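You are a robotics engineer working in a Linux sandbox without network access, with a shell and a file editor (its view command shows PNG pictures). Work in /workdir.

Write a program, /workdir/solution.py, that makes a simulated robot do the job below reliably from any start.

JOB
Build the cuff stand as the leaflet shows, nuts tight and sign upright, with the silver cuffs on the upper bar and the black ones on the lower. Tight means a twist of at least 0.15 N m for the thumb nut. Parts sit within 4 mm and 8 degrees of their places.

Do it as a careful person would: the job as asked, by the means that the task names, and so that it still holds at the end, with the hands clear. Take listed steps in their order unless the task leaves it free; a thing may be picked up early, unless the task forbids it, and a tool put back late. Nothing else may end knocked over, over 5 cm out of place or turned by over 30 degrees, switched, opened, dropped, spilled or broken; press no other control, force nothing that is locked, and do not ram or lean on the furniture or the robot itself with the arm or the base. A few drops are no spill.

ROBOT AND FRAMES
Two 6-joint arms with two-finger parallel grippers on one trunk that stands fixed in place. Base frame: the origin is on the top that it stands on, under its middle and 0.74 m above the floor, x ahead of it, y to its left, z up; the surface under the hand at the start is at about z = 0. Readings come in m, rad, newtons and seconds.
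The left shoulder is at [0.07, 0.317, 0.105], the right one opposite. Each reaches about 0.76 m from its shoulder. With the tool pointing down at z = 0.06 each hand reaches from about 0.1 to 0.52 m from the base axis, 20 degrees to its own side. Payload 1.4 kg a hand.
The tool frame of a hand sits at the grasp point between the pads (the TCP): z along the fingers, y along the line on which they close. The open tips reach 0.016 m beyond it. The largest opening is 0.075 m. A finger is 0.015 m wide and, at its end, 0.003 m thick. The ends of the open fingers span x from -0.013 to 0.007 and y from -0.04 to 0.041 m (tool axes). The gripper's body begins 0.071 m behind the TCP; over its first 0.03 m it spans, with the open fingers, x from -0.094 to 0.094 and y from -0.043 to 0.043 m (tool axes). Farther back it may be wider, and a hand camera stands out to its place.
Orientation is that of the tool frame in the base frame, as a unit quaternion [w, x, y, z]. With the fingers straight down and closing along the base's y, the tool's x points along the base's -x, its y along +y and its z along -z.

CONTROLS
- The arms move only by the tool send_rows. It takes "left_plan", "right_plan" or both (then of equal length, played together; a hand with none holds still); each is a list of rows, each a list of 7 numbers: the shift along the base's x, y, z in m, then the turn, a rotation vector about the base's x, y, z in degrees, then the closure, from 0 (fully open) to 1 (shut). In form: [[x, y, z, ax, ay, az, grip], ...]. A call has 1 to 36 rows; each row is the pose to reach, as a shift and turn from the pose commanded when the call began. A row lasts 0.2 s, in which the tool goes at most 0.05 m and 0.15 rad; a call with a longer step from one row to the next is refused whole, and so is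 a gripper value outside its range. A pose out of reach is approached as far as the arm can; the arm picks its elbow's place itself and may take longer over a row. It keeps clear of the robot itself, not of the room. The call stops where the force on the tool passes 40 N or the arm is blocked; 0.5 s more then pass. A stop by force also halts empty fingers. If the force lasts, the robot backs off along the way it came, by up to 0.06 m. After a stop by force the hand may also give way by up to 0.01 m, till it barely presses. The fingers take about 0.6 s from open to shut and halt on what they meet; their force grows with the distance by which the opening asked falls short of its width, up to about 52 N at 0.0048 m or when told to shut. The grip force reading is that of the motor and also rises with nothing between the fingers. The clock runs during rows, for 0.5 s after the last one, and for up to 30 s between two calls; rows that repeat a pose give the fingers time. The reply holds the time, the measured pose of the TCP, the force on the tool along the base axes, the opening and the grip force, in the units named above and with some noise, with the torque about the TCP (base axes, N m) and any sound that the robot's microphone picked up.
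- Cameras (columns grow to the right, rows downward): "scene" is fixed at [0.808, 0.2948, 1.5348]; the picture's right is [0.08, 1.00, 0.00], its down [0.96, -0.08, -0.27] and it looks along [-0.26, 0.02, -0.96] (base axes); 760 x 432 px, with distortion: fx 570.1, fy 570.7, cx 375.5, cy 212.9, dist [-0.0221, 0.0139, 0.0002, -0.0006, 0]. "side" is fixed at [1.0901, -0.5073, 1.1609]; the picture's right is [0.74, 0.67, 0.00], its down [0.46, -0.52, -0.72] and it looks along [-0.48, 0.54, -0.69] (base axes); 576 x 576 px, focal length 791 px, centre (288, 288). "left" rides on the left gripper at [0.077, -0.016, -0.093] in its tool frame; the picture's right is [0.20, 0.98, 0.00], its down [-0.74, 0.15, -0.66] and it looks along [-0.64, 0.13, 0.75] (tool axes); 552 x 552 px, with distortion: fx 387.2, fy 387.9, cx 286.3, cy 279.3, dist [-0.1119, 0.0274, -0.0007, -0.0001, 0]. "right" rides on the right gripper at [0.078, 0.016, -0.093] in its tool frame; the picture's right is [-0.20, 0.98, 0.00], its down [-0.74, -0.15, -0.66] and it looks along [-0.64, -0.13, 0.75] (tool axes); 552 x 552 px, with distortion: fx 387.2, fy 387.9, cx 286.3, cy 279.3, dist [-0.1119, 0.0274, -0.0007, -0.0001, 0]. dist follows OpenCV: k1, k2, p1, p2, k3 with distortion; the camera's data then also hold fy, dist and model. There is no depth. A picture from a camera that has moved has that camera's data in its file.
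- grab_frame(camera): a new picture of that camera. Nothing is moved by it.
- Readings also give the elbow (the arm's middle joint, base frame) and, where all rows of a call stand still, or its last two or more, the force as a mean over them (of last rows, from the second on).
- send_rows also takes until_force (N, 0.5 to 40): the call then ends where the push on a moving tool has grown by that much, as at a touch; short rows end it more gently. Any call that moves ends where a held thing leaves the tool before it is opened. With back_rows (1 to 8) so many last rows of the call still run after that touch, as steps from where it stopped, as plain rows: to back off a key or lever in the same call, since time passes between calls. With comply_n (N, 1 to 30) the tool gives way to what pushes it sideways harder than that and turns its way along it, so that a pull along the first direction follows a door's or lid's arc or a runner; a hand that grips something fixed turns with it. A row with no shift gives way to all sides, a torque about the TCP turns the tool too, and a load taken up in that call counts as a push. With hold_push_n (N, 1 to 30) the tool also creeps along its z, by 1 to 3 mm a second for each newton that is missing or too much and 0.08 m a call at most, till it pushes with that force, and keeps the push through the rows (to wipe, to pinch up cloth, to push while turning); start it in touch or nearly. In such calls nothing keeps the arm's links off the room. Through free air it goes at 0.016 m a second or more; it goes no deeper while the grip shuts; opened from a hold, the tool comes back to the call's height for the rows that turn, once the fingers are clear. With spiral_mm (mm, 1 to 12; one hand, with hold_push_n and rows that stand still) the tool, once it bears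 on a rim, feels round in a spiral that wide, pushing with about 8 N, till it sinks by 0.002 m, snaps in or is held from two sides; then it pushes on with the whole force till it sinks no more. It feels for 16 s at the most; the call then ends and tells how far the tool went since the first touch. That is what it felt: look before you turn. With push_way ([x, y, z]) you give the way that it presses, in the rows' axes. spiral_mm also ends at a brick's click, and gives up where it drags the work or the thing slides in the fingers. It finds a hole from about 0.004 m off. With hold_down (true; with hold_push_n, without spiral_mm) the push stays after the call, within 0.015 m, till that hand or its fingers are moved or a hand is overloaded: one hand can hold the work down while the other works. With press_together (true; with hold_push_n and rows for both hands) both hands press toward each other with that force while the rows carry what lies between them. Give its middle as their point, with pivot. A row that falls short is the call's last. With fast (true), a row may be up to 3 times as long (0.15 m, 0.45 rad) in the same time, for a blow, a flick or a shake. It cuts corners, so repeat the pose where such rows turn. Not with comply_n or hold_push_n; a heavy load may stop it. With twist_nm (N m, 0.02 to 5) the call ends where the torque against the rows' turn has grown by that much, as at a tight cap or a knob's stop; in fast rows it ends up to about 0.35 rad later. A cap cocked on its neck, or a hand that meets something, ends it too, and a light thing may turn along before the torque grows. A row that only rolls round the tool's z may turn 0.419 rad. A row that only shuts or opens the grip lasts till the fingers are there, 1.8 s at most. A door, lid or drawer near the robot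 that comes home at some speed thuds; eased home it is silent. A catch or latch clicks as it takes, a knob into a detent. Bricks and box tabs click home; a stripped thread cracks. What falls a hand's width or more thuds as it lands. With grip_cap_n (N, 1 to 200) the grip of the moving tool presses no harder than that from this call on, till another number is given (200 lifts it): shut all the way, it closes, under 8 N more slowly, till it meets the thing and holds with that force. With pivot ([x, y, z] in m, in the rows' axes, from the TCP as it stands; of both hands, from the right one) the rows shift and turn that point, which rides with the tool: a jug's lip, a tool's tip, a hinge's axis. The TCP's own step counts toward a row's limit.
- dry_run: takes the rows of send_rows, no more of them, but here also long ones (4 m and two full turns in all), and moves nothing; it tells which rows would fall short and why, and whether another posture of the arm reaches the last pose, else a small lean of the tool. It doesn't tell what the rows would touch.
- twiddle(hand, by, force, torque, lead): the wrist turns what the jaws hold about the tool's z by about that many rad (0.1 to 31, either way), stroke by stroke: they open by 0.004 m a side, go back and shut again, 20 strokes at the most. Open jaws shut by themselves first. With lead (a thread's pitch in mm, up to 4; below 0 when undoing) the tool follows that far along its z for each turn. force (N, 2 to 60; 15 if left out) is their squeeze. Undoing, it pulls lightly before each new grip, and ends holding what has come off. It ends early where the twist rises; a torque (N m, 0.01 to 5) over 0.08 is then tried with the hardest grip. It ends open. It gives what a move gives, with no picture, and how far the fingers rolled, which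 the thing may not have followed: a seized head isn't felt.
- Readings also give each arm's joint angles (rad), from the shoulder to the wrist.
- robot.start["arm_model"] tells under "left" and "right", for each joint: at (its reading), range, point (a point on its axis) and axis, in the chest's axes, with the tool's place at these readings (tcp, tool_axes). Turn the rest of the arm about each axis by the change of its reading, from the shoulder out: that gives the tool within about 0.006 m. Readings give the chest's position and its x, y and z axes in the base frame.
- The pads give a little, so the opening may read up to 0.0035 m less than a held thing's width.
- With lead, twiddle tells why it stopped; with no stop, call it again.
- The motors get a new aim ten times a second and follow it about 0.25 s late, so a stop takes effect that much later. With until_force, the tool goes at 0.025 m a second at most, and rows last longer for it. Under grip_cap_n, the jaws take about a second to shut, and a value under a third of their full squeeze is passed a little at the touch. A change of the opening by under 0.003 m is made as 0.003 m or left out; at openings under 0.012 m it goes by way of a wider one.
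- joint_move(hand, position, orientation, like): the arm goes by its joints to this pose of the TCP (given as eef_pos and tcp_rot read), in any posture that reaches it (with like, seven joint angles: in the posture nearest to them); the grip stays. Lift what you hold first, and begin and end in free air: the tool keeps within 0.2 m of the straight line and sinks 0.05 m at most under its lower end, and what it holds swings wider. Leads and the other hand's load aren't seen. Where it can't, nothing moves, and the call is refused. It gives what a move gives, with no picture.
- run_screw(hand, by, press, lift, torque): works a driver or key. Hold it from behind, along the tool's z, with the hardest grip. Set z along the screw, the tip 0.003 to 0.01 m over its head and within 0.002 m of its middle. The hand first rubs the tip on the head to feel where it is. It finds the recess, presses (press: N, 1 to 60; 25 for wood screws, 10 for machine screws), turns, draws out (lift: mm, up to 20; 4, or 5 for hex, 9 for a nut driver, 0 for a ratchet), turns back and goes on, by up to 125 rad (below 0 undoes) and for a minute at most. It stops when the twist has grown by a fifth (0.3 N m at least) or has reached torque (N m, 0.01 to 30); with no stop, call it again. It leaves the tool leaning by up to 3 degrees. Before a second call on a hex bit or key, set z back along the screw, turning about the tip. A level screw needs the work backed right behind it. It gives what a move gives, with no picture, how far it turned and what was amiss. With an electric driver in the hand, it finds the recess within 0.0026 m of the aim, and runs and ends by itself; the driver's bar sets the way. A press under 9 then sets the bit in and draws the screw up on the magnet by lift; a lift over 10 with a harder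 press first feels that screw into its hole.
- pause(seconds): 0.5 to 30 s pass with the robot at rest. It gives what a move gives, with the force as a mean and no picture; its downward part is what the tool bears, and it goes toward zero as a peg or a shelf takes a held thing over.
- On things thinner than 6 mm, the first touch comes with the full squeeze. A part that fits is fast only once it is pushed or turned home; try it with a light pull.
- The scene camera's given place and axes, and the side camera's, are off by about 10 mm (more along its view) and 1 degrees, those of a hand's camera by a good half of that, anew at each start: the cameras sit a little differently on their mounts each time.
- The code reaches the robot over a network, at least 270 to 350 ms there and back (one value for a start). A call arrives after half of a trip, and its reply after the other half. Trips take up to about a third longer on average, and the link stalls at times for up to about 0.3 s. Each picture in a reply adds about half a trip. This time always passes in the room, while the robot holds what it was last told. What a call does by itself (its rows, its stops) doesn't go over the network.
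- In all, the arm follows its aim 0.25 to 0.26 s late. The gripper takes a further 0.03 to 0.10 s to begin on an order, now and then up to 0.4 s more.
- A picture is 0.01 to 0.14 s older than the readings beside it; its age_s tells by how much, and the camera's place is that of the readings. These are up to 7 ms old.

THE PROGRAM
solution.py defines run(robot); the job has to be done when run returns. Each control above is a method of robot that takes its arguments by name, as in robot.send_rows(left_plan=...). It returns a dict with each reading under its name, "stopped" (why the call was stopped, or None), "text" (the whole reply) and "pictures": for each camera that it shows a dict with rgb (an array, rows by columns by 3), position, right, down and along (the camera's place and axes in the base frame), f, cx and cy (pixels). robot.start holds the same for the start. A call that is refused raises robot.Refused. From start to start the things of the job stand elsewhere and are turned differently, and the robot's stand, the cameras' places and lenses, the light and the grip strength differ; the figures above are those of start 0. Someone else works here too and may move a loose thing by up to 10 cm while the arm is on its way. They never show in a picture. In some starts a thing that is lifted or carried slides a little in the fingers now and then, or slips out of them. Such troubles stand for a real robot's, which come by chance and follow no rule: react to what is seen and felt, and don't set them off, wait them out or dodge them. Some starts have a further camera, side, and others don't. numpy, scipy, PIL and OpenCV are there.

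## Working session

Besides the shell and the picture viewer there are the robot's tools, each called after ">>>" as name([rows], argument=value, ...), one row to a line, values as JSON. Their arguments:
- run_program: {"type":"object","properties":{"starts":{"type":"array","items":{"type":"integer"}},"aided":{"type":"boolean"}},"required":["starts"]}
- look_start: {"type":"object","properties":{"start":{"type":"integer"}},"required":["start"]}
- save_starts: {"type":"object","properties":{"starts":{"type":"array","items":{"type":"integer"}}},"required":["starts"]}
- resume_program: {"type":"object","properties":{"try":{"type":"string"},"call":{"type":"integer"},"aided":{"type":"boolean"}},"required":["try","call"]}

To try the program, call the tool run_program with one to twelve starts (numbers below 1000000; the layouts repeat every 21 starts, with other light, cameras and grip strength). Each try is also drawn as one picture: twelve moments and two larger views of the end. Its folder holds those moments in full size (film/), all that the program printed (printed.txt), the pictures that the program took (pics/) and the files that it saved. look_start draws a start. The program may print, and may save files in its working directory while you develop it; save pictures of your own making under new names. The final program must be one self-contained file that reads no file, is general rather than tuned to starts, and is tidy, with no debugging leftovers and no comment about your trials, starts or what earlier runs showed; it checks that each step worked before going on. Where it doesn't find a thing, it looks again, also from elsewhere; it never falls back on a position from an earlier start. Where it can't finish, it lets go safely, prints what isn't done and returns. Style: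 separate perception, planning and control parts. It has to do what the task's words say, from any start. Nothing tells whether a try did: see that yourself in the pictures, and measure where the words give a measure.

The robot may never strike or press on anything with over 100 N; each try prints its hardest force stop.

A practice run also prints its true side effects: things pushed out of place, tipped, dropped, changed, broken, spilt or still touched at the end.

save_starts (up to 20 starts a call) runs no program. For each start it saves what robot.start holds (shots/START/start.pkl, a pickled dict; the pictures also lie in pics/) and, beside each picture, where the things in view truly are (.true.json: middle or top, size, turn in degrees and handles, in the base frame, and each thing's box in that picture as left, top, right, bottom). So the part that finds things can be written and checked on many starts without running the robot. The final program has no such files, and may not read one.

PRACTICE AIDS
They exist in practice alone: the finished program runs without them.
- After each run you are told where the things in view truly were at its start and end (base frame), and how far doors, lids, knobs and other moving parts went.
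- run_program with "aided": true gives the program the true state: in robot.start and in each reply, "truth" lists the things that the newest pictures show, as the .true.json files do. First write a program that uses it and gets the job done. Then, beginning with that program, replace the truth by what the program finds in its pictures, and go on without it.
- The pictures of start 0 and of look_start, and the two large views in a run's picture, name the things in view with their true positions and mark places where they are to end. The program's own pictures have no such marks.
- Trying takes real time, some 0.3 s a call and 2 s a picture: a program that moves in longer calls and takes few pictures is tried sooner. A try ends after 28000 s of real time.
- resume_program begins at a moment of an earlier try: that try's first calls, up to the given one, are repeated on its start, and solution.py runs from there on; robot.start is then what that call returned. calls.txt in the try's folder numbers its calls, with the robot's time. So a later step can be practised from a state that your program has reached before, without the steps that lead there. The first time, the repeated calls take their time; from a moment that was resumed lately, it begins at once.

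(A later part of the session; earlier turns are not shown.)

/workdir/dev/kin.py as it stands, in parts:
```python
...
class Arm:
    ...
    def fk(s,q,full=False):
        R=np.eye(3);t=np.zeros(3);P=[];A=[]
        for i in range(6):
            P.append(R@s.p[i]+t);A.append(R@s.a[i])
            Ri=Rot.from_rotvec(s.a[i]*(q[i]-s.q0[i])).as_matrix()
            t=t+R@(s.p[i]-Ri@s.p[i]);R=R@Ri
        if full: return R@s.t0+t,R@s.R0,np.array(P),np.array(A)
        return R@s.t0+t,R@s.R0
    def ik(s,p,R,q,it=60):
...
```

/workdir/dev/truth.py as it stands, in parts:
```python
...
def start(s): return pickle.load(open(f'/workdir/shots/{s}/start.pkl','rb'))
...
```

```bash
cd /workdir; ls -R runs/004_start0 | head -60; cut -c1-900 runs/004_start0/printed.txt | head -150; cat runs/004_start0/calls.txt
```

```text
runs/004_start0:
calls.txt
film
film.png
pics
printed.txt
solution.py

runs/004_start0/film:
00_0s.png
01_0s.png
02_2s.png
03_2s.png
04_2s.png
05_2s.png
06_7s.png
07_7s.png
08_7s.png
09_7s.png
10_8s.png
11_8s.png

runs/004_start0/pics:
000_left.json
000_left.png
000_right.json
000_right.png
000_scene.json
000_scene.png
000_side.json
000_side.png
003_scene.json
003_scene.png
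010_left.json
010_left.png
['Refused', 'start']
dict_keys(['stopped', 'text', 'time', 'left_eef_pos', 'left_tcp_rot', 'left_contact_force', 'left_torque', 'left_width', 'left_grip_force', 'left_joint angles', 'left_elbow', 'right_eef_pos', 'right_tcp_rot', 'right_contact_force', 'right_torque', 'right_width', 'right_grip_force', 'right_joint angles', 'right_elbow', 'chest position', 'chest axes', 'truth', 'pictures', 'arm_model'])
time: 1.2
left_eef_pos: [0.1578, 0.5391, 0.1801]
left_tcp_rot: [-0.002, -0.003, 1.0, 0.005]
left_contact_force: [1.9, 1.8, 2.1]
left_torque: [0.0, 0.0, 0.02]
left_width: 0.0751
left_grip_force: 0.1
left_joint angles: [-1.031, 0.037, 0.0, 1.569, 1.529, 1.58, -1.025]
left_elbow: [0.0751, 0.325, 0.3691]
left hand out of reach, approached as far as the arm can: row 2 (row 2: joint 4 at its end (1 is at the shoulder); short by 0.032 m and 0.0 rad)
right_eef_pos: [0.3991, -0.2977, 0.1313]
right_tcp_rot: [0.003, 0.003, 1.0, 0.002]
right_contact_force: [0.5, -0.9, 0.7]
right_torque: [-0.01, 0.0, 0.0]
right_width: 0.0751
right_grip_force: 0.1
right_joint angles: [0.003, 0.433, 0.0, 1.271, 1.433, 1.567, 0.009]
right_elbow: [0.1909, -0.2989, 0.3451]
left joints allow a turn about the tool's z of: [0.873, -3.316]
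chest position: [0.0001, -0.0001, 0.1049]
chest axes: [[1.0, 0.0, 0.0], [0.0, 1.0, 0.0], [0.0, 0.0, 1.0]]
dict_keys(['stopped', 'text', 'time', 'left_eef_pos', 'left_tcp_rot', 'left_contact_force', 'left_torque', 'left_width', 'left_grip_force', 'left_joint angles', 'left_elbow', 'left hand out of reach, approached as far as the arm can', 'right_eef_pos', 'right_tcp_rot', 'right_contact_force', 'right_torque', 'right_width', 'right_grip_force', 'right_joint angles', 'right_elbow', "left joints allow a turn about the tool's z of", 'chest position', 'chest axes', 'truth', 'pictures']) []
refused [0.25, 0.55, 0.22] it found no way there; nothing moved
refused [0.2, 0.6, 0.22] it found no way there; nothing moved
refused [0.2, 0.66, 0.2] it found no way there; nothing moved
refused [0.2, 0.74, 0.2] it found no way there; nothing moved
refused [0.22, 0.74, 0.12] it found no way there; nothing moved
refused [0.22, 0.64, 0.12] it found no way there; nothing moved
[0.22, 0.52, 0.12] [0.030153689607045814, 0.9698463103929542, -0.1710100716628344, -0.17101007166283433] time: 6.3
left_eef_pos: [0.2214, 0.5196, 0.1203]
left_tcp_rot: [0.028, 0.97, -0.172, -0.169]
left_contact_force: [-2.1, -0.7, -0.1]
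left_torque: [-0.03, -0.08, -0.04]
left_width: 0.0751
left_grip_force: 0.0
left_joint angles: [-0.92, 0.145, 0.0, 1.677, 1.531, 1.845, 1.899]
left_elbow: [0.0952, 0.346, 0.3661]
right_eef_pos: [0.3991, -0.2977, 0.1313]
right_tcp_rot: [0.003, 0.003, 1.0, 0.002]
right_contact_force: [0.4, 0.3, -0.7]
right_torque: [0.02, 0.0, 0.0]
right_width: 0.0751
right_grip_force: 0.0
right_joint angles: [0.003, 0.433, 0.0, 1.271, 1.433, 1.567, 0.009]
right_elbow: [0.1909, -0.2989, 0.3451]
chest position: [0.0001, -0.0001, 0.1049]
chest axes: [[1.0, 0.0, 0.0], [0.0, 1.0, 0.0], [0.0, 0.0, 1.0]]
taken
refused [0.2, 0.52, 0.2] it found no way there; nothing moved
{'stopped': None, 'text': 'left hand would fall short: row 1 (row 1: joint 4 at its end (1 is at the shoulder); short by 0.499 m and 0.0 rad; no clear posture reaches the last pose from here)', 'left hand would fall short': 'row 1 (row 1: joint 4 at its end (1 is at the shoulder); short by 0.499 m and 0.0 rad; no clear posture reaches the last pose from here)', 'truth': [{'name': 'stand base', 'centre': [0.247, 0.296, 0.022], 'size': [0.2, 0.156, 0.026], 'yaw': 7.0, 'tilt': 0, 'foot_top_z': [0.009, 0.035]}, {'name': 'short post', 'centre': [0.313, 0.571, 0.019], 'size': [0.02, 0.02, 0.135], 'yaw': -63.0, 'tilt': 90, 'foot_top_z': [0.009, 0.029]}, {'name': 'velvet bar', 'centre': [0.166, 0.052, 0.027], 'size': [0.228, 0.046, 0.046], 'yaw': 84.0, 'tilt': 12, 'foot_top_z': [0.0, 0.054]}, {'name': 'black polish cuff', 'centre': [0.45, -0.063, 0.04], 'size': [0.045, 0.065, 0.062], 'yaw': 140.
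1 1.2 s send_rows
2 1.9 s grab_frame
3 6.3 s joint_move
4 6.7 s grab_frame
5 7.7 s dry_run
```

View /workdir/runs/004_start0/film.png

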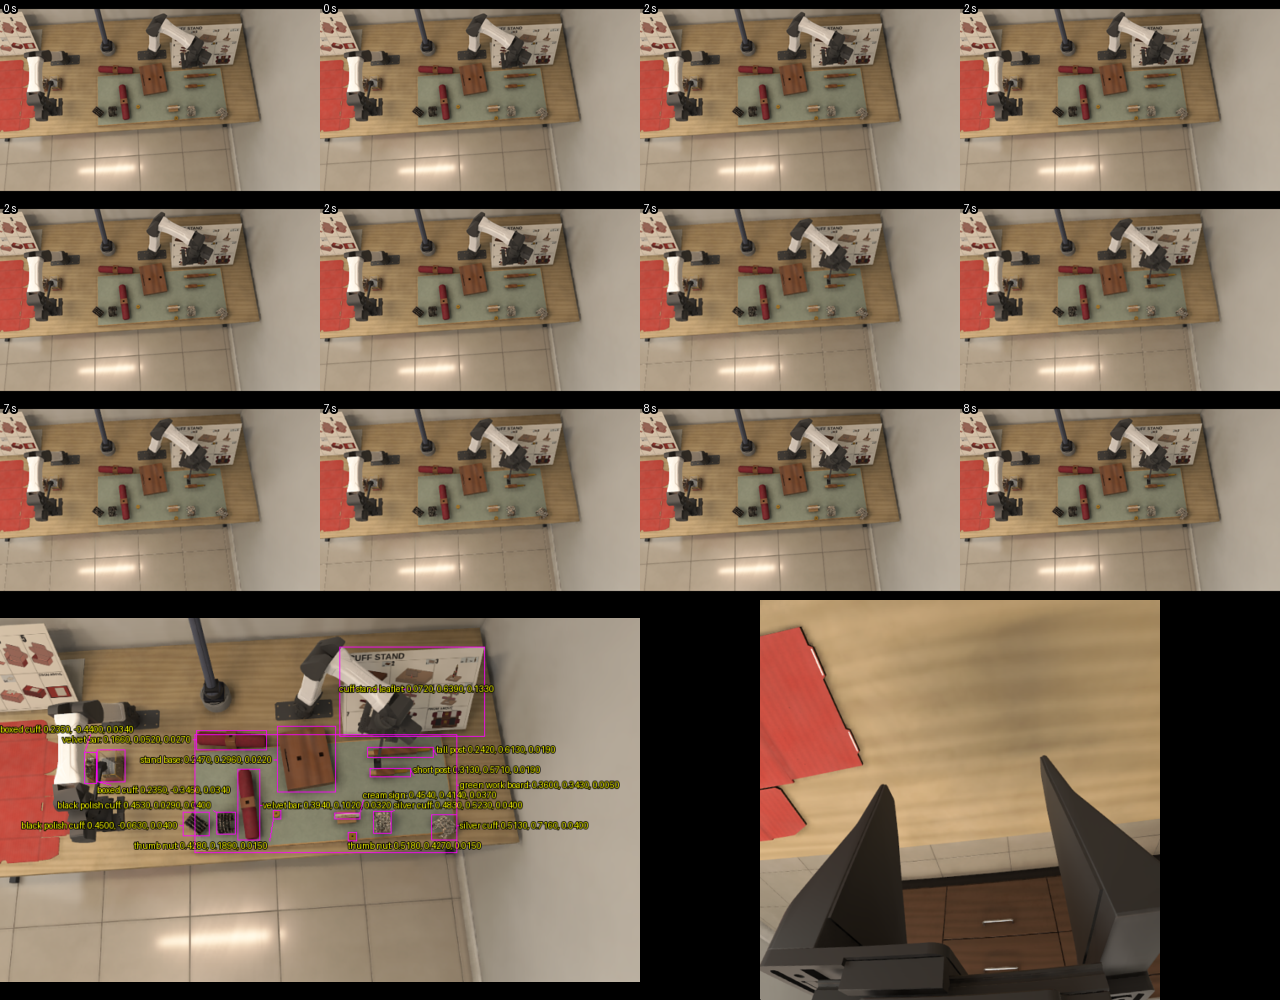

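```bash
cd /workdir; cat > dev/ws.py <<'E'
import sys; sys.path.insert(0,'/workdir/dev')
from kin import *; from truth import *
np.set_printoptions(precision=3,suppress=True)
d=start(0)
L=Arm(d['arm_model']['left'],np.array(d['chest position']))
DOWN=np.diag([-1.,1,-1])
def Rz(d): return Rot.from_euler('z',d,degrees=True).as_matrix()
def Ry(d): return Rot.from_euler('y',d,degrees=True).as_matrix()
def Rx(d): return Rot.from_euler('x',d,degrees=True).as_matrix()
if __name__=='__main__':
  for tilt,yaw in ((0,0),(0,90),(0,-90),(-10,0),(-20,0),(-30,0)):
    print('tilt',tilt,'yaw',yaw)
    for r in np.arange(0.1,0.56,0.05):
        R=Ry(tilt)@Rz(yaw)@DOWN
        q=np.array([0,0.4,1.3,1.4,1.57,0]);zs=[]
        for z in np.arange(0.0,0.4,0.005):
            q,e=L.ik(np.array([0.06+r,0.3,z]),R,q)
            if e<1e-4: zs.append(z)
        print('  r %.2f'%r, (round(min(zs),3),round(max(zs),3)) if zs else None)
E
python3 dev/ws.py
```

```text
tilt 0 yaw 0
  r 0.10 (np.float64(0.0), np.float64(0.145))
  r 0.15 (np.float64(0.0), np.float64(0.165))
  r 0.20 (np.float64(0.0), np.float64(0.175))
  r 0.25 (np.float64(0.0), np.float64(0.175))
  r 0.30 (np.float64(0.0), np.float64(0.165))
  r 0.35 (np.float64(0.0), np.float64(0.145))
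  r 0.40 (np.float64(0.0), np.float64(0.11))
  r 0.45 (np.float64(0.0), np.float64(0.05))
  r 0.50 None
  r 0.55 None
tilt 0 yaw 90
  r 0.10 (np.float64(0.0), np.float64(0.125))
  r 0.15 (np.float64(0.0), np.float64(0.155))
  r 0.20 (np.float64(0.0), np.float64(0.17))
  r 0.25 (np.float64(0.0), np.float64(0.175))
  r 0.30 (np.float64(0.0), np.float64(0.175))
  r 0.35 (np.float64(0.0), np.float64(0.165))
  r 0.40 (np.float64(0.0), np.float64(0.14))
  r 0.45 (np.float64(0.0), np.float64(0.1))
  r 0.50 (np.float64(0.0), np.float64(0.035))
  r 0.55 None
tilt 0 yaw -90
  r 0.10 (np.float64(0.0), np.float64(0.125))
  r 0.15 (np.float64(0.0), np.float64(0.155))
  r 0.20 (np.float64(0.0), np.float64(0.17))
  r 0.25 (np.float64(0.0), np.float64(0.175))
  r 0.30 (np.float64(0.0), np.float64(0.175))
  r 0.35 (np.float64(0.0), np.float64(0.165))
  r 0.40 (np.float64(0.0), np.float64(0.14))
  r 0.45 (np.float64(0.0), np.float64(0.1))
  r 0.50 (np.float64(0.0), np.float64(0.035))
  r 0.55 None
tilt -10 yaw 0
  r 0.10 (np.float64(0.0), np.float64(0.165))
  r 0.15 (np.float64(0.0), np.float64(0.195))
  r 0.20 (np.float64(0.0), np.float64(0.21))
  r 0.25 (np.float64(0.0), np.float64(0.215))
  r 0.30 (np.float64(0.0), np.float64(0.21))
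  r 0.35 (np.float64(0.0), np.float64(0.195))
  r 0.40 (np.float64(0.0), np.float64(0.17))
  r 0.45 (np.float64(0.0), np.float64(0.125))
  r 0.50 (np.float64(0.0), np.float64(0.045))
  r 0.55 None
tilt -20 yaw 0
  r 0.10 (np.float64(0.0), np.float64(0.19))
  r 0.15 (np.float64(0.0), np.float64(0.225))
  r 0.20 (np.float64(0.0), np.float64(0.245))
  r 0.25 (np.float64(0.0), np.float64(0.255))
  r 0.30 (np.float64(0.0), np.float64(0.255))
  r 0.35 (np.float64(0.0), np.float64(0.25))
  r 0.40 (np.float64(0.0), np.float64(0.225))
  r 0.45 (np.float64(0.0), np.float64(0.19))
  r 0.50 (np.float64(0.0), np.float64(0.135))
  r 0.55 (np.float64(0.0), np.float64(0.03))
tilt -30 yaw 0
  r 0.10 (np.float64(0.0), np.float64(0.225))
  r 0.15 (np.float64(0.0), np.float64(0.265))
  r 0.20 (np.float64(0.0), np.float64(0.29))
  r 0.25 (np.float64(0.0), np.float64(0.3))
  r 0.30 (np.float64(0.0), np.float64(0.305))
  r 0.35 (np.float64(0.0), np.float64(0.3))
  r 0.40 (np.float64(0.0), np.float64(0.28))
  r 0.45 (np.float64(0.0), np.float64(0.25))
  r 0.50 (np.float64(0.0), np.float64(0.2))
  r 0.55 (np.float64(0.0), np.float64(0.13))
```

View /workdir/runs/004_start0/pics/010_left.png

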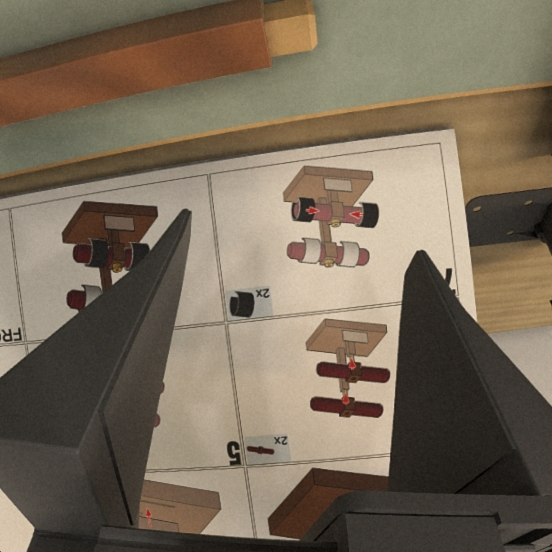

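```bash
cd /workdir; cat > dev/views.py <<'E'
import sys; sys.path.insert(0,'/workdir/dev')
from ws import *
from scipy.optimize import minimize
cp=np.array([0.077,-0.016,-0.093]); C=np.array([[0.20,0.98,0],[-0.74,0.15,-0.66],[-0.64,0.13,0.75]])
n=np.array([0.89,0,0.45]); b=np.array([0.168,0.639,0]); up=np.array([-0.45,0,0.89])
rng=np.random.default_rng(0)
out=[]
for row,v in enumerate((0.215,0.135,0.055)):
  for col,u in enumerate((-0.135,0,0.135)):
    T=b+up*v+np.array([0,u,0])
    def cost(q):
        t,R,P,A=L.fk(q,True)
        c=t+R@cp; x=C@(R.T@(T-c)); dist=np.linalg.norm(x)
        uv=x[:2]/max(x[2],0.01)
        e=(uv[0]**2+(uv[1]+0.33)**2)*10+(dist-0.17)**2*300+(1-(c-T)@n/dist)*3
        for p in (t+R@[0,0.04,0.016],t+R@[0,-0.04,0.016],c,t+R@[-0.09,0,-0.08],P[3],P[4]):
            e+=1e3*max(0,0.06-(p-b)@n)**2+1e3*max(0,0.1-p[2])**2
        return e
    best=min((minimize(cost,[-0.8,rng.uniform(-0.5,0.5),rng.uniform(1,2),rng.uniform(0,1.4),1.57,rng.uniform(-2,2)],bounds=L.lim+[0.05,-0.05]) for _ in range(8)),key=lambda r:r.fun)
    print(row,col,round(best.fun,3),best.x,L.fk(best.x)[0]); out.append(np.round(best.x,3).tolist())
print(out)
E
python3 dev/views.py
```

```text
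0 0 -0.009 [-0.458 -0.682  2.398 -0.18   1.735 -1.092] [0.333 0.508 0.322]
0 1 0.456 [-1.176 -0.068  1.455  1.486  2.207  2.009] [0.118 0.613 0.254]
0 2 0.331 [-1.232  0.429  0.928  1.486  2.343  2.009] [0.123 0.743 0.25 ]
1 0 0.835 [-0.977 -0.388  1.904  1.486  2.001  2.009] [0.152 0.495 0.186]
1 1 0.267 [-0.659  0.304  1.982  1.486  2.695 -2.009] [0.174 0.6   0.142]
1 2 0.303 [-1.18   0.563  0.949  1.486  2.297  2.009] [0.158 0.749 0.183]
2 0 -0.009 [-0.667 -0.285  2.427 -0.295  1.109 -0.579] [0.406 0.505 0.177]
2 1 0.283 [-1.035  0.366  1.441  1.486  2.141  2.009] [0.19  0.629 0.117]
2 2 0.309 [-1.142  0.717  0.911  1.486  2.232  2.009] [0.19  0.754 0.121]
[[-0.458, -0.682, 2.398, -0.18, 1.735, -1.092], [-1.176, -0.068, 1.455, 1.486, 2.207, 2.009], [-1.232, 0.429, 0.928, 1.486, 2.343, 2.009], [-0.977, -0.388, 1.904, 1.486, 2.001, 2.009], [-0.659, 0.304, 1.982, 1.486, 2.695, -2.009], [-1.18, 0.563, 0.949, 1.486, 2.297, 2.009], [-0.667, -0.285, 2.427, -0.295, 1.109, -0.579], [-1.035, 0.366, 1.441, 1.486, 2.141, 2.009], [-1.142, 0.717, 0.911, 1.486, 2.232, 2.009]]
```

```bash
cd /workdir; cat > dev/lib0.py <<'E'
import numpy as np, time, pickle
from scipy.spatial.transform import Rotation as Rot
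np.set_printoptions(precision=4,suppress=True,linewidth=160)
DOWN=np.diag([-1.,1,-1])
def Rz(d): return Rot.from_euler('z',d,degrees=True).as_matrix()
def Ry(d): return Rot.from_euler('y',d,degrees=True).as_matrix()
def Rx(d): return Rot.from_euler('x',d,degrees=True).as_matrix()
def q2R(q): return Rot.from_quat([q[1],q[2],q[3],q[0]]).as_matrix()
def rv(R): return Rot.from_matrix(R).as_rotvec()
def vr(v): return Rot.from_rotvec(v).as_matrix()
E
sed -n '3,$p' dev/kin.py >> dev/lib0.py
cat >> dev/lib0.py <<'E'
class Hand:
    def __init__(s,robot,side,model=None):
        s.robot=robot;s.side=side;st=robot.start
        s.arm=Arm((model or st['arm_model'])[side],np.array(st['chest position']))
        s.read(st); s.cp,s.cR=s.p.copy(),s.R.copy(); s.grip=0.
    def read(s,r):
        k=s.side+'_'; s.r=r
        s.q=np.array(r[k+'joint angles'])[s.arm.idx]; s.p=np.array(r[k+'eef_pos']); s.R=q2R(r[k+'tcp_rot'])
        s.F=np.array(r[k+'contact_force']); s.T=np.array(r[k+'torque']); s.w=r[k+'width']; s.gf=r[k+'grip_force']
    def send(s,poses,grip=None,**kw):
        if grip is not None: s.grip=grip
        for i in range(0,len(poses),36):
            ch=poses[i:i+36]
            rows=[[*map(float,p-s.cp),*map(float,np.degrees(rv(R@s.cR.T))),float(s.grip)] for p,R in ch]
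            r=s.robot.send_rows(**{s.side+'_plan':rows},**kw); s.read(r); s.cp,s.cR=ch[-1]
            extra=[l for l in r['text'].split('\n') if not l.startswith(('left_','right_','chest','time')) and 'joints allow' not in l]
            if extra: print('   !!',extra)
            if r['stopped']: break
        return r
    def line(s,p,R=None,step=0.03,ang=0.12,hold=0,**kw):
        R=s.cR if R is None else R; p=np.array(p,float); w=rv(R@s.cR.T)
        n=int(max(1,np.ceil(np.linalg.norm(p-s.cp)/step),np.ceil(np.linalg.norm(w)/ang)))
        P=[(s.cp+(p-s.cp)*i/n,vr(w*i/n)@s.cR) for i in range(1,n+1)]
        return s.send(P+[P[-1]]*hold,**kw)
    def goq(s,q,step=0.035,ang=0.13,**kw):
        q0,_=s.arm.ik(s.cp,s.cR,s.q); q=np.array(q); n=1
        while True:
            P=[s.arm.fk(q0+(q-q0)*i/n) for i in range(n+1)]
            if all(np.linalg.norm(a[0]-b[0])<step and np.linalg.norm(rv(a[1]@b[1].T))<ang for a,b in zip(P,P[1:])): break
            n+=1
        return s.send(P[1:],**kw)
    def gopose(s,p,R,seed=None,**kw):
        q,e=s.arm.ik(np.array(p,float),R,s.q if seed is None else seed)
        if e>1e-3: print('  ik err',e,p)
        return s.goq(q,**kw)
    def show(s,tag=''):
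        print(tag,'t',s.r['time'],'p',s.p,'dp',(s.p-s.cp)*1000,'dR',np.degrees(rv(s.R@s.cR.T)).round(2),'F',s.F,'T',s.T,'w',s.w,s.gf,'q',s.q)
E
cat dev/lib0.py > solution.py; cat >> solution.py <<'E'
def run(robot):
    L=Hand(robot,'left')
    V=[[-0.458, -0.682, 2.398, -0.18, 1.735, -1.092],[-0.667, -0.285, 2.427, -0.295, 1.109, -0.579],[-0.5,0,1.57,0.8,1.57,0],[-0.7,0,1.57,1.2,1.9,2.0],[-0.977, -0.388, 1.904, 1.486, 2.001, 2.009],[-1.176, -0.068, 1.455, 1.486, 2.207, 2.009], [-1.232, 0.429, 0.928, 1.486, 2.343, 2.009],  [-1.18, 0.563, 0.949, 1.486, 2.297, 2.009], [-1.142, 0.717, 0.911, 1.486, 2.232, 2.009], [-1.035, 0.366, 1.441, 1.486, 2.141, 2.009]]
    L.line([0.3,0.5,0.16])
    for i,q in enumerate(V):
        L.goq(q); L.show(i)
        if i not in (2,3): robot.grab_frame(camera='left')
E
```

```text
(no output)
```

>>> run_program(starts=[0])

```text
start 0: the program ran to its end; ended at 30 s after 19 calls; force stops 0; side effects: none; picture: runs/005_start0/film.png
truly, at the start (base frame, m): stand base middle [0.247, 0.296, 0.022], turned 7.0 degrees; short post middle [0.313, 0.571, 0.019], turned -63.0 degrees; velvet bar middle [0.166, 0.052, 0.027], turned 84.0 degrees; black polish cuff middle [0.45, -0.063, 0.04], turned 140.0 degrees; black polish cuff middle [0.453, 0.029, 0.04], turned 91.0 degrees; tall post middle [0.242, 0.613, 0.019], turned -7.0 degrees; velvet bar middle [0.394, 0.102, 0.032], turned 6.0 degrees; silver cuff middle [0.483, 0.523, 0.04], turned 90.0 degrees; silver cuff middle [0.513, 0.716, 0.04], turned -57.0 degrees; cream sign middle [0.454, 0.414, 0.037], turned 91.0 degrees; thumb nut middle [0.518, 0.427, 0.015], turned -145.0 degrees; thumb nut middle [0.428, 0.189, 0.015], turned -6.0 degrees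; cuff stand leaflet middle [0.072, 0.639, 0.133], turned 89.0 degrees; boxed cuff middle [0.235, -0.345, 0.034], turned 180.0 degrees; boxed cuff middle [0.235, -0.44, 0.034], turned 180.0 degrees; green work board middle [0.36, 0.343, 0.005], turned 91.0 degrees
truly, at the end (base frame, m): stand base middle [0.247, 0.296, 0.022], turned 7.0 degrees; short post middle [0.313, 0.571, 0.019], turned -63.0 degrees; velvet bar middle [0.166, 0.052, 0.027], turned 84.0 degrees; black polish cuff middle [0.45, -0.063, 0.04], turned 140.0 degrees; black polish cuff middle [0.453, 0.029, 0.04], turned 91.0 degrees; tall post middle [0.242, 0.613, 0.019], turned -7.0 degrees; velvet bar middle [0.394, 0.102, 0.032], turned 6.0 degrees; silver cuff middle [0.483, 0.523, 0.04], turned 90.0 degrees; silver cuff middle [0.513, 0.716, 0.04], turned -57.0 degrees; cream sign middle [0.454, 0.414, 0.037], turned 91.0 degrees; thumb nut middle [0.518, 0.427, 0.015], turned -145.0 degrees; thumb nut middle [0.428, 0.189, 0.015], turned -6.0 degrees; cuff stand leaflet middle [0.072, 0.639, 0.133], turned 89.0 degrees; boxed cuff middle [0.235, -0.345, 0.034], turned 180.0 degrees; boxed cuff middle [0.235, -0.44, 0.034], turned 180.0 degrees; green work board middle [0.36, 0.343, 0.005], turned 91.0 degrees
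0 t 5.5 p [0.3332 0.5074 0.3202] dp [-0.0156 -0.4304 -1.5871] dR [-0.39  0.05 -0.27] F [-0.3  2.3  3.5] T [-0.07  0.03 -0.07] w 0.0751 0.1 q [-0.459 -0.684  2.4   -0.175  1.728 -1.087]
1 t 8.4 p [0.4057 0.5055 0.177 ] dp [-0.4683 -0.0342 -0.3429] dR [0.28 0.23 0.38] F [-0.6 -1.8 -0.5] T [0.   0.   0.03] w 0.0751 0.0 q [-0.661 -0.288  2.428 -0.29   1.121 -0.583]
2 t 11.5 p [0.4119 0.4924 0.2266] dp [-0.1752  0.2444  0.2866] dR [ 0.45 -0.27 -0.24] F [-5.8 -1.7 -4.1] T [ 0.06 -0.05 -0.06] w 0.0751 0.0 q [-0.499 -0.005  1.578  0.792  1.571 -0.005]
3 t 16.0 p [0.3345 0.551  0.2078] dp [ 1.2313  0.0495 -0.3993] dR [ 0.15 -0.11 -0.55] F [-0.6 -0.1 -0.4] T [-0.01 -0.06 -0.07] w 0.0751 0.1 q [-0.7   -0.002  1.574  1.19   1.897  1.991]
4 t 18.1 p [0.1542 0.496  0.187 ] dp [2.2179 0.5297 1.1209] dR [-0.1  -0.48 -0.2 ] F [2.1 0.8 2.4] T [-0.03  0.   -0.02] w 0.0751 0.1 q [-0.974 -0.386  1.897  1.485  1.995  2.009]
5 t 20.7 p [0.1193 0.6128 0.2544] dp [ 1.2146 -0.1806  0.4066] dR [-0.22 -0.59 -0.14] F [-0.1 -0.4  0.1] T [-0.08 -0.09  0.  ] w 0.0751 0.0 q [-1.176 -0.066  1.45   1.489  2.197  2.009]
6 t 23.0 p [0.1243 0.7422 0.2502] dp [ 0.8521 -1.1261  0.1321] dR [-0.12 -0.24 -0.22] F [-3.  -6.5 -5.7] T [-0.05 -0.08  0.02] w 0.0751 0.0 q [-1.232  0.424  0.934  1.485  2.337  2.007]
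7 t 25.0 p [0.1566 0.7495 0.1846] dp [-1.2005  0.3942  1.8319] dR [0.27 0.22 0.14] F [2.3 3.7 3.3] T [-0.02  0.04  0.01] w 0.0751 0.1 q [-1.18   0.562  0.948  1.487  2.304  2.009]
8 t 26.9 p [0.1885 0.7539 0.1223] dp [-1.1493  0.3042  1.4985] dR [0.09 0.24 0.01] F [-3.4 -4.4 -1.1] T [0.   0.04 0.01] w 0.0751 0.1 q [-1.143  0.714  0.913  1.485  2.238  2.007]
9 t 29.2 p [0.1906 0.6283 0.116 ] dp [ 0.4757 -1.0025 -0.917 ] dR [-0.04  0.28 -0.1 ] F [4.1 5.5 1.2] T [ 0.04  0.02 -0.05] w 0.0751 0.1 q [-1.03   0.368  1.443  1.489  2.145  2.014]
```

```bash
cd /workdir; cat > dev/mont.py <<'E'
import cv2,sys,glob,numpy as np,os
def mont(files,out,cols=3,scale=1.0,rot=False):
    ims=[]
    for f in files:
        im=cv2.imread(f) if isinstance(f,str) else f
        if rot: im=im[::-1,::-1].copy()
        im=cv2.resize(im,None,fx=scale,fy=scale,interpolation=cv2.INTER_CUBIC if scale>1 else cv2.INTER_AREA)
        if isinstance(f,str): cv2.putText(im,os.path.basename(f)[:-4],(4,14),0,0.5,(0,255,255),1)
        ims.append(im)
    H=max(i.shape[0] for i in ims);W=max(i.shape[1] for i in ims)
    rows=(len(ims)+cols-1)//cols
    M=np.zeros((rows*H,cols*W,3),np.uint8)
    for k,im in enumerate(ims): M[k//cols*H:k//cols*H+im.shape[0],k%cols*W:k%cols*W+im.shape[1]]=im
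    cv2.imwrite(out,M)
if __name__=='__main__':
    cols=int(sys.argv[1]);sc=float(sys.argv[2]);mont(sys.argv[3:],'/workdir/dev/m.png',abs(cols),sc,cols<0)
E
ls runs/005_start0/pics; python3 dev/mont.py -3 1 $(ls runs/005_start0/pics/*left.png | tail -8)
```

```text
000_left.json
000_left.png
000_right.json
000_right.png
000_scene.json
000_scene.png
000_side.json
000_side.png
004_left.json
004_left.png
006_left.json
006_left.png
012_left.json
012_left.png
014_left.json
014_left.png
016_left.json
016_left.png
019_left.json
019_left.png
021_left.json
021_left.png
024_left.json
024_left.png
```

View /workdir/dev/m.png

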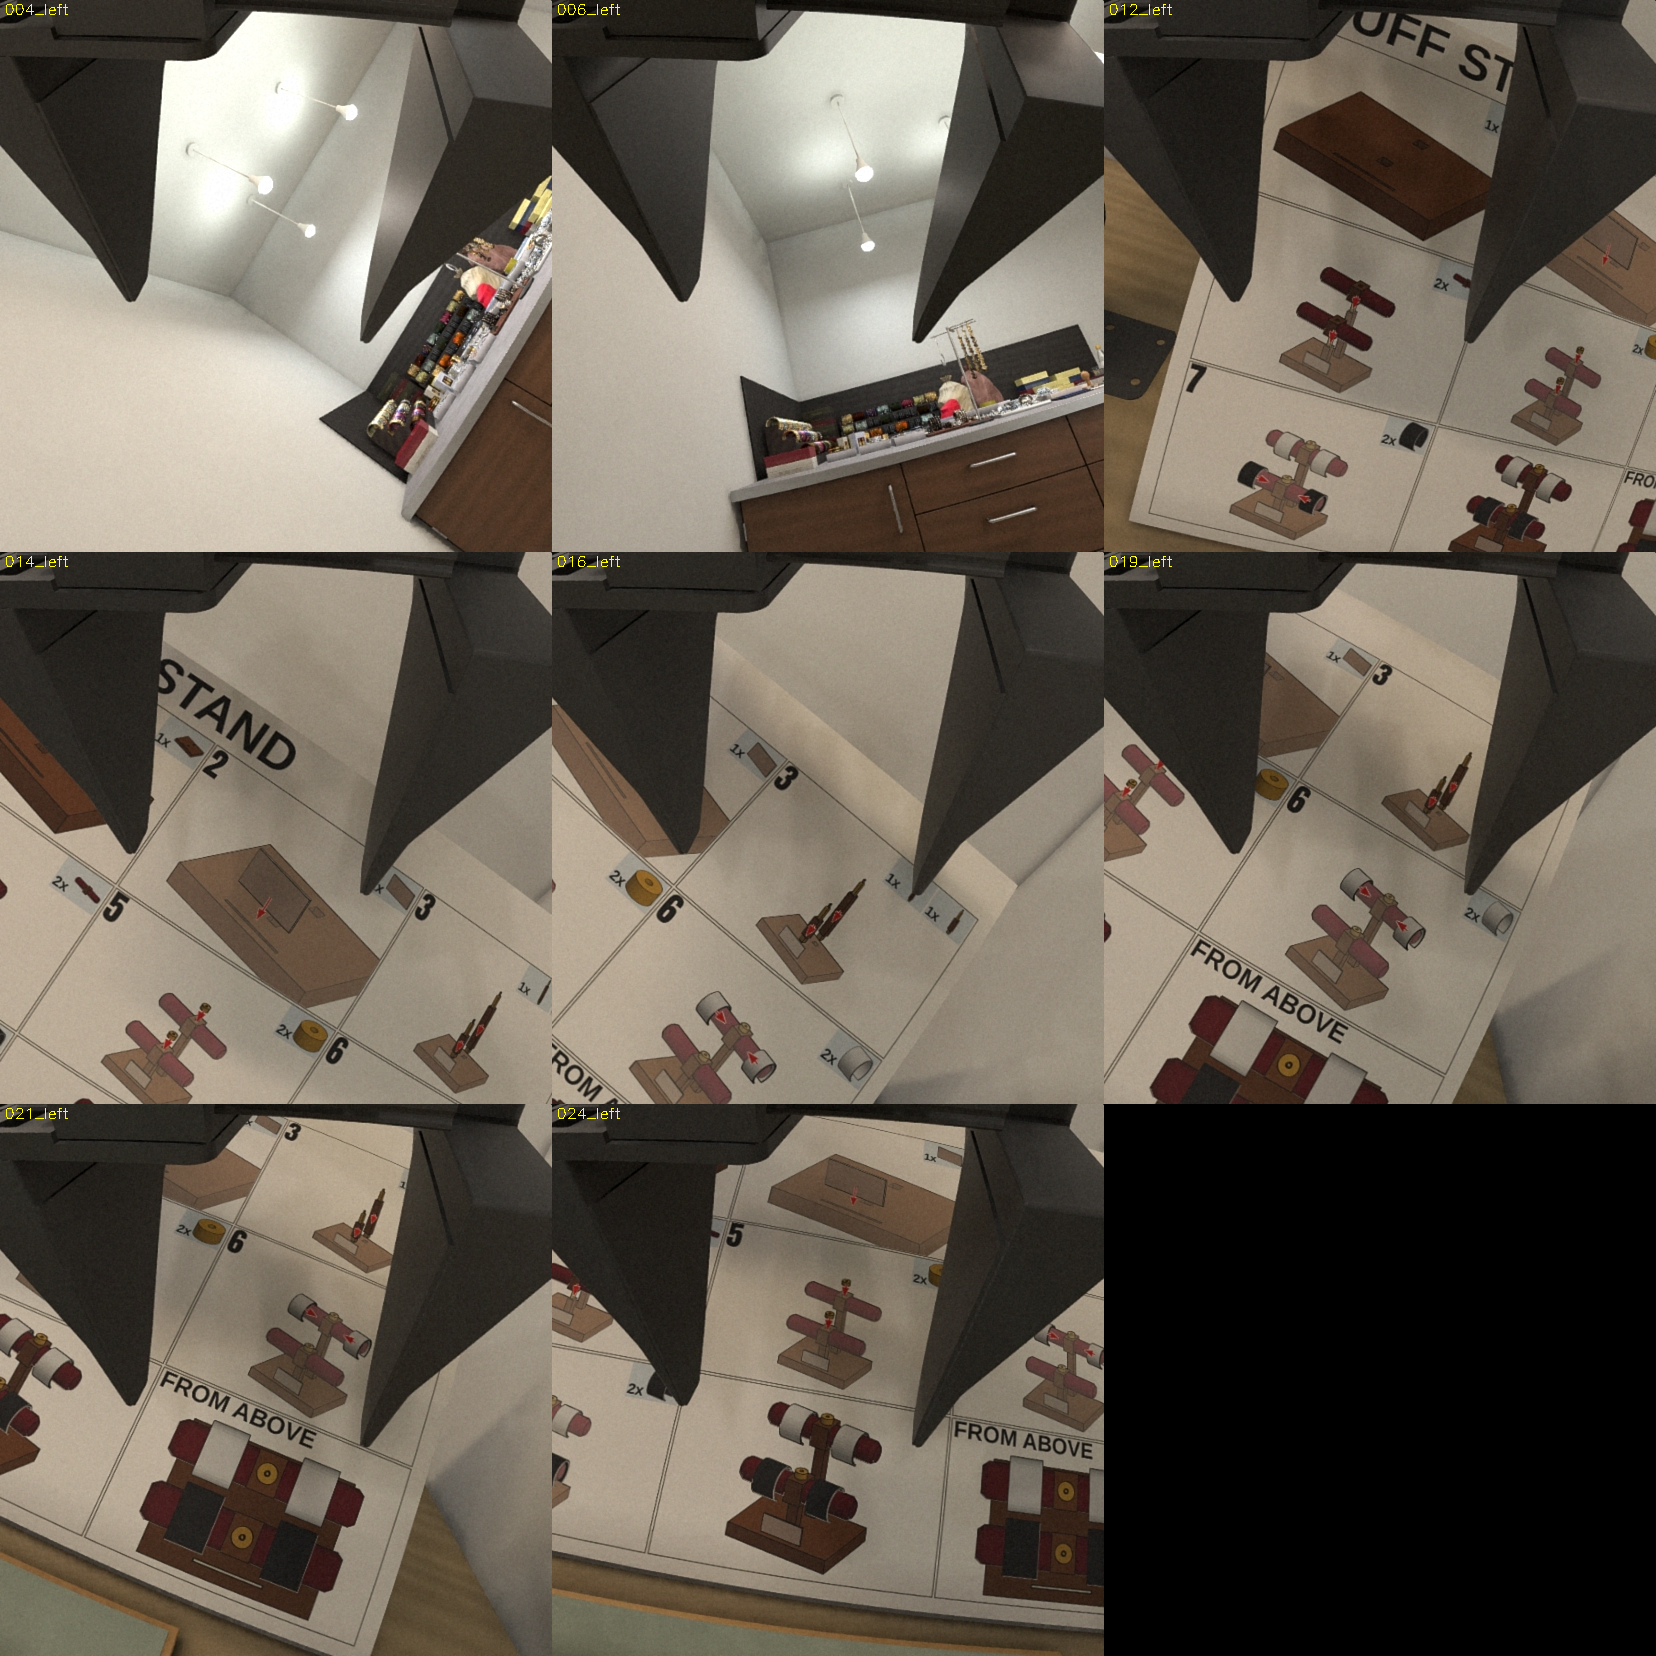

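```bash
cd /workdir; cat > dev/cam.py <<'E'
import cv2,json,numpy as np
def load(f):
    c=json.load(open(f[:-4]+'.json')); c['rgb']=cv2.imread(f)[:,:,::-1].copy(); return c
def Kd(c): return np.array([[c['f'],0,c['cx']],[0,c.get('fy',c['f']),c['cy']],[0,0,1.]]),np.array(c.get('dist',[0,0,0,0,0]),float)
def undist(c,s=1):
    K,d=Kd(c); K2=K.copy(); K2[:2]*=s
    m=cv2.initUndistortRectifyMap(K,d,None,K2,(c['rgb'].shape[1]*s,c['rgb'].shape[0]*s),cv2.CV_32FC1)
    return cv2.remap(c['rgb'],*m,cv2.INTER_CUBIC)
def proj(c,P):
    K,d=Kd(c); R=np.array([c['right'],c['down'],c['along']]); X=(np.array(P,float).reshape(-1,3)-c['position'])@R.T
    return cv2.projectPoints(X,np.zeros(3),np.zeros(3),K,d)[0].reshape(-1,2)
def plane(c,o,u,v,w,h,res):
    g=np.mgrid[0:int(h/res),0:int(w/res)]
    P=np.array(o)+g[1].reshape(-1,1)*res*np.array(u)+g[0].reshape(-1,1)*res*np.array(v)
    uv=proj(c,P).astype(np.float32).reshape(*g.shape[1:],2)
    return cv2.remap(c['rgb'],uv[...,0],uv[...,1],cv2.INTER_CUBIC)
E
python3 - <<'E'
import sys; sys.path.insert(0,'dev')
from cam import *; from mont import mont
b=np.array([0.168,0.639,0]); up=np.array([-0.45,0,0.89])
ims=[]
for f,u,v in (('021',0.06,0.11),('024',-0.08,0.11),('019',0.06,0.19),('014',-0.08,0.27),('016',0.06,0.27),('012',-0.2,0.11)):
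    c=load(f'runs/005_start0/pics/{f}_left.png')
    ims.append(np.clip(plane(c,b+up*v+[0,u,0],[0,1,0],-up,0.15,0.12,0.0002)*1.5,0,255).astype(np.uint8)[:,:,::-1])
mont(ims,'dev/m.png',2)
E
```

```text
(no output)
```

View /workdir/dev/m.png

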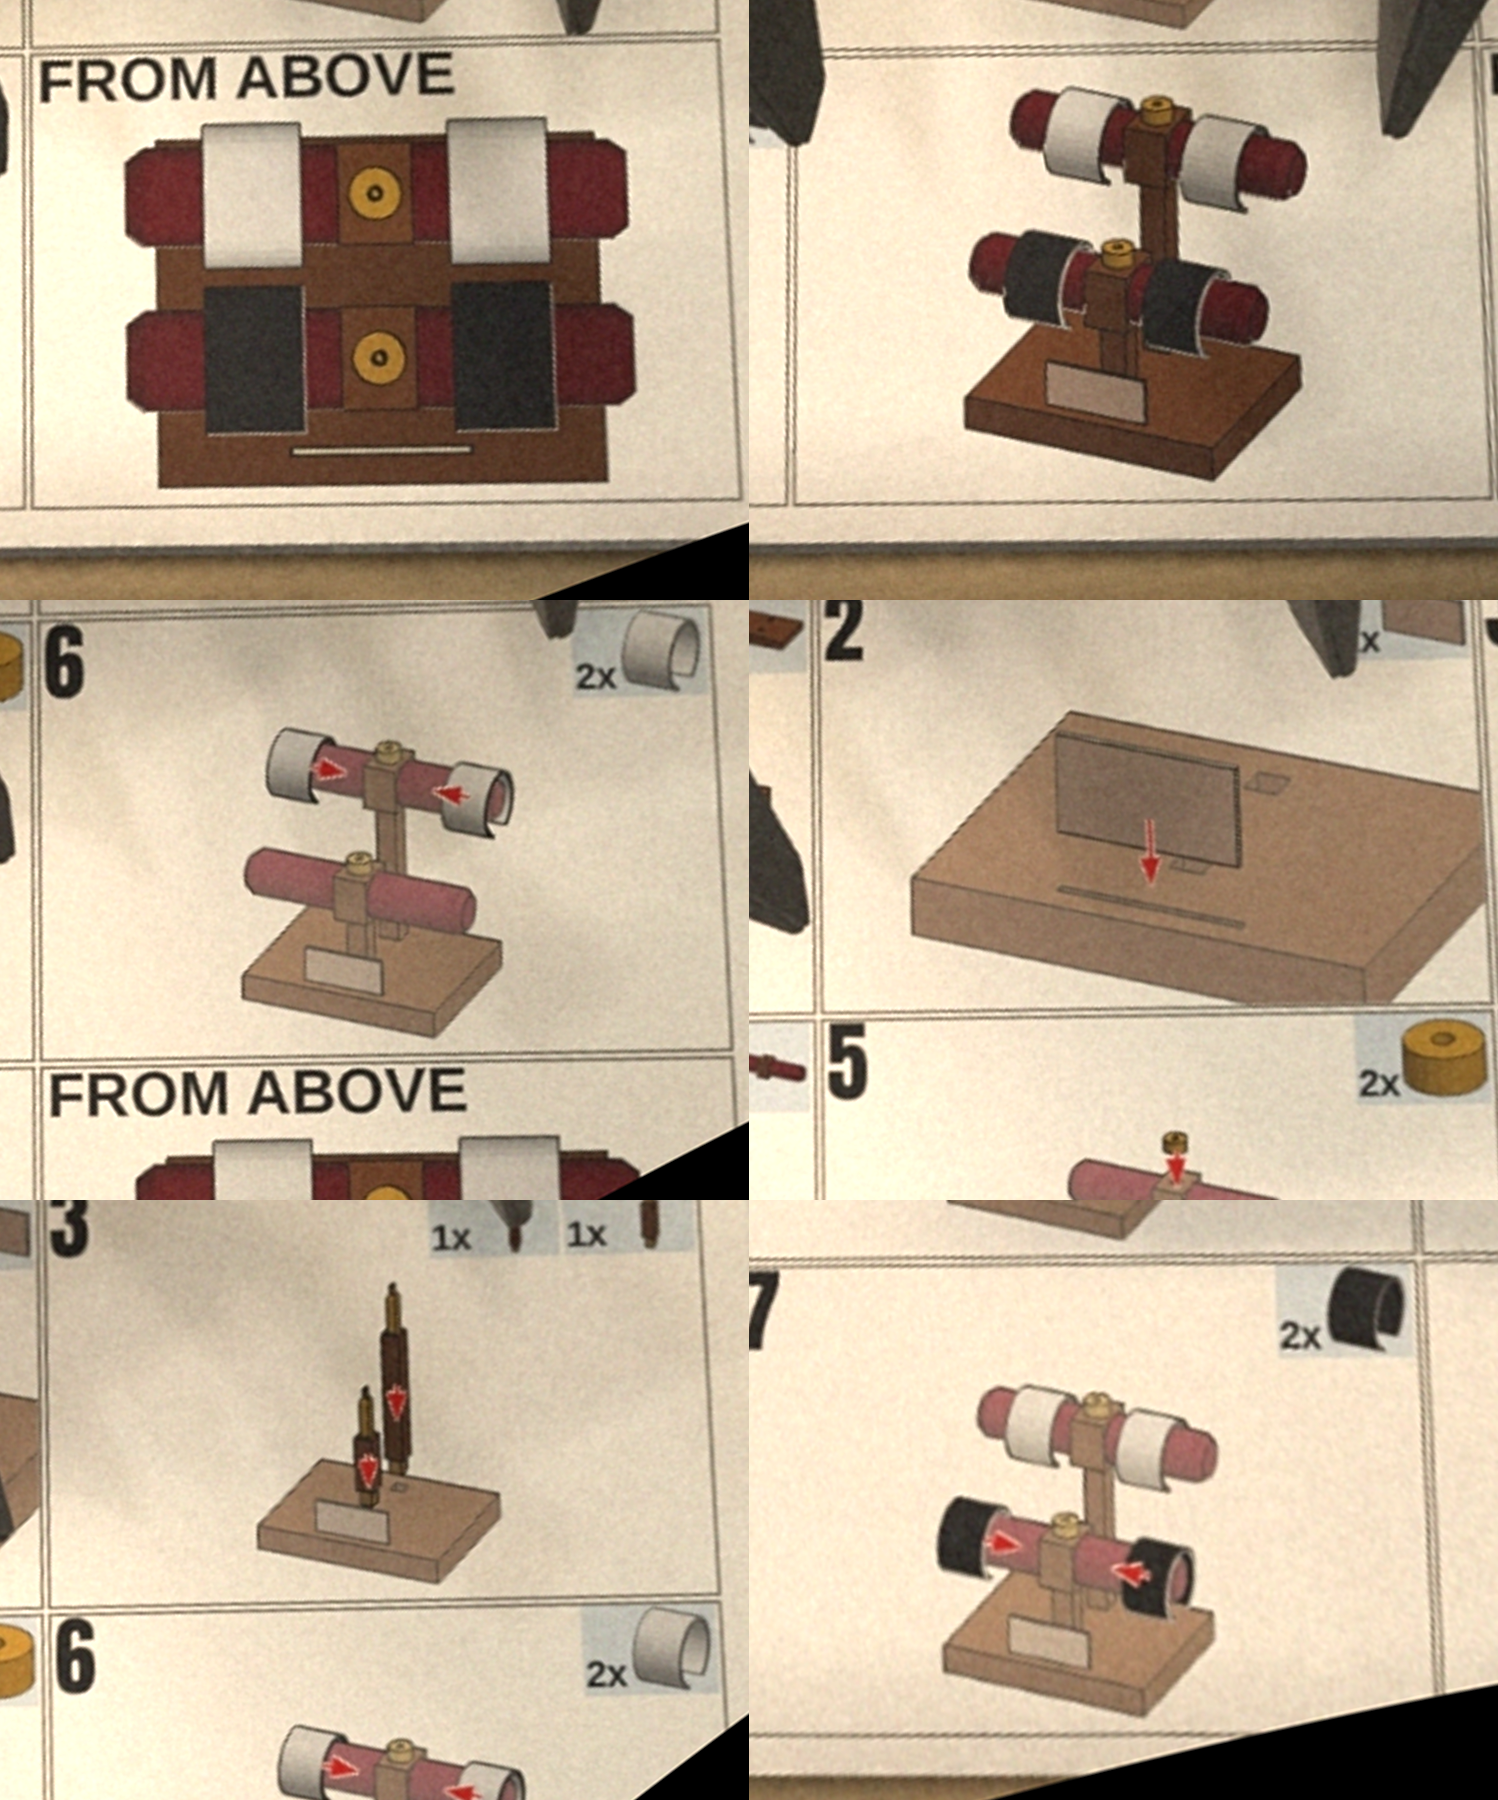

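```bash
cd /workdir; cat >> dev/lib0.py <<'E'
CP=np.array([0.077,-0.016,-0.093]); CR=np.array([[0.20,0.98,0],[-0.74,0.15,-0.66],[-0.64,0.13,0.75]])
def viewpose(T,dist,yaw,tilt,uv=(0,-0.35),side='left'):
    R=Rz(yaw)@Ry(-tilt)@DOWN
    m=np.array([1,1,1.]) if side=='left' else np.array([1,-1,1.])
    d=np.array([uv[0],uv[1],1.]); d/=np.linalg.norm(d)
    return np.array(T)-R@(m*(CP+dist*(CR.T@d))),R
E
cat dev/lib0.py > solution.py; cat >> solution.py <<'E'
def run(robot):
    L=Hand(robot,'left'); Rr=Hand(robot,'right')
    L.line([0.3,0.5,0.15])
    V=[([0.247,0.296,0.035],0.24,0,0,(0,-0.3)),([0.247,0.296,0.035],0.17,0,0,(0,-0.4)),([0.247,0.24,0.035],0.16,-80,0,(0,-0.35)),
       ([0.313,0.571,0.02],0.17,0,0,(0,-0.42)),([0.242,0.68,0.02],0.17,30,0,(0,-0.42)),([0.313,0.6,0.02],0.15,60,10,(0,-0.2)),
       ([0.483,0.523,0.04],0.19,0,20,(0,-0.3)),([0.483,0.523,0.04],0.19,80,0,(0,-0.1)),([0.454,0.414,0.037],0.17,0,10,(0,-0.3)),([0.454,0.414,0.037],0.17,-80,0,(0,-0.3)),
       ([0.428,0.189,0.015],0.14,0,0,(0,-0.3)),([0.394,0.102,0.04],0.2,-80,0,(0,-0.35)),([0.453,0.029,0.04],0.2,-30,20,(0,-0.3))]
    for i,v in enumerate(V):
        p,R=viewpose(*v)
        if p[2]<0.1: L.gopose([p[0],p[1],0.11],R)
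        L.gopose(p,R); L.show(i)
        robot.grab_frame(camera='left')
        if p[2]<0.1: L.gopose([p[0],p[1],0.11],R)
    # gripper seen from the other hand
    L.gopose([0.35,0.1,0.16],Rz(0)@DOWN)
    Rr.line([0.3,-0.3,0.16])
    Rr.gopose([0.33,-0.15,0.25],Rz(90)@Ry(-35)@DOWN); Rr.show()
    for yaw,tilt in ((0,0),(-90,0),(70,0),(-40,60)):
        L.gopose([0.35,0.1,0.16],Rz(yaw)@Ry(-tilt)@DOWN);L.show()
        robot.grab_frame(camera='right')
    L.line(L.cp,grip=1,hold=4); L.show()
    robot.grab_frame(camera='right');robot.grab_frame(camera='left');robot.grab_frame(camera='side')
E
```

```text
(no output)
```

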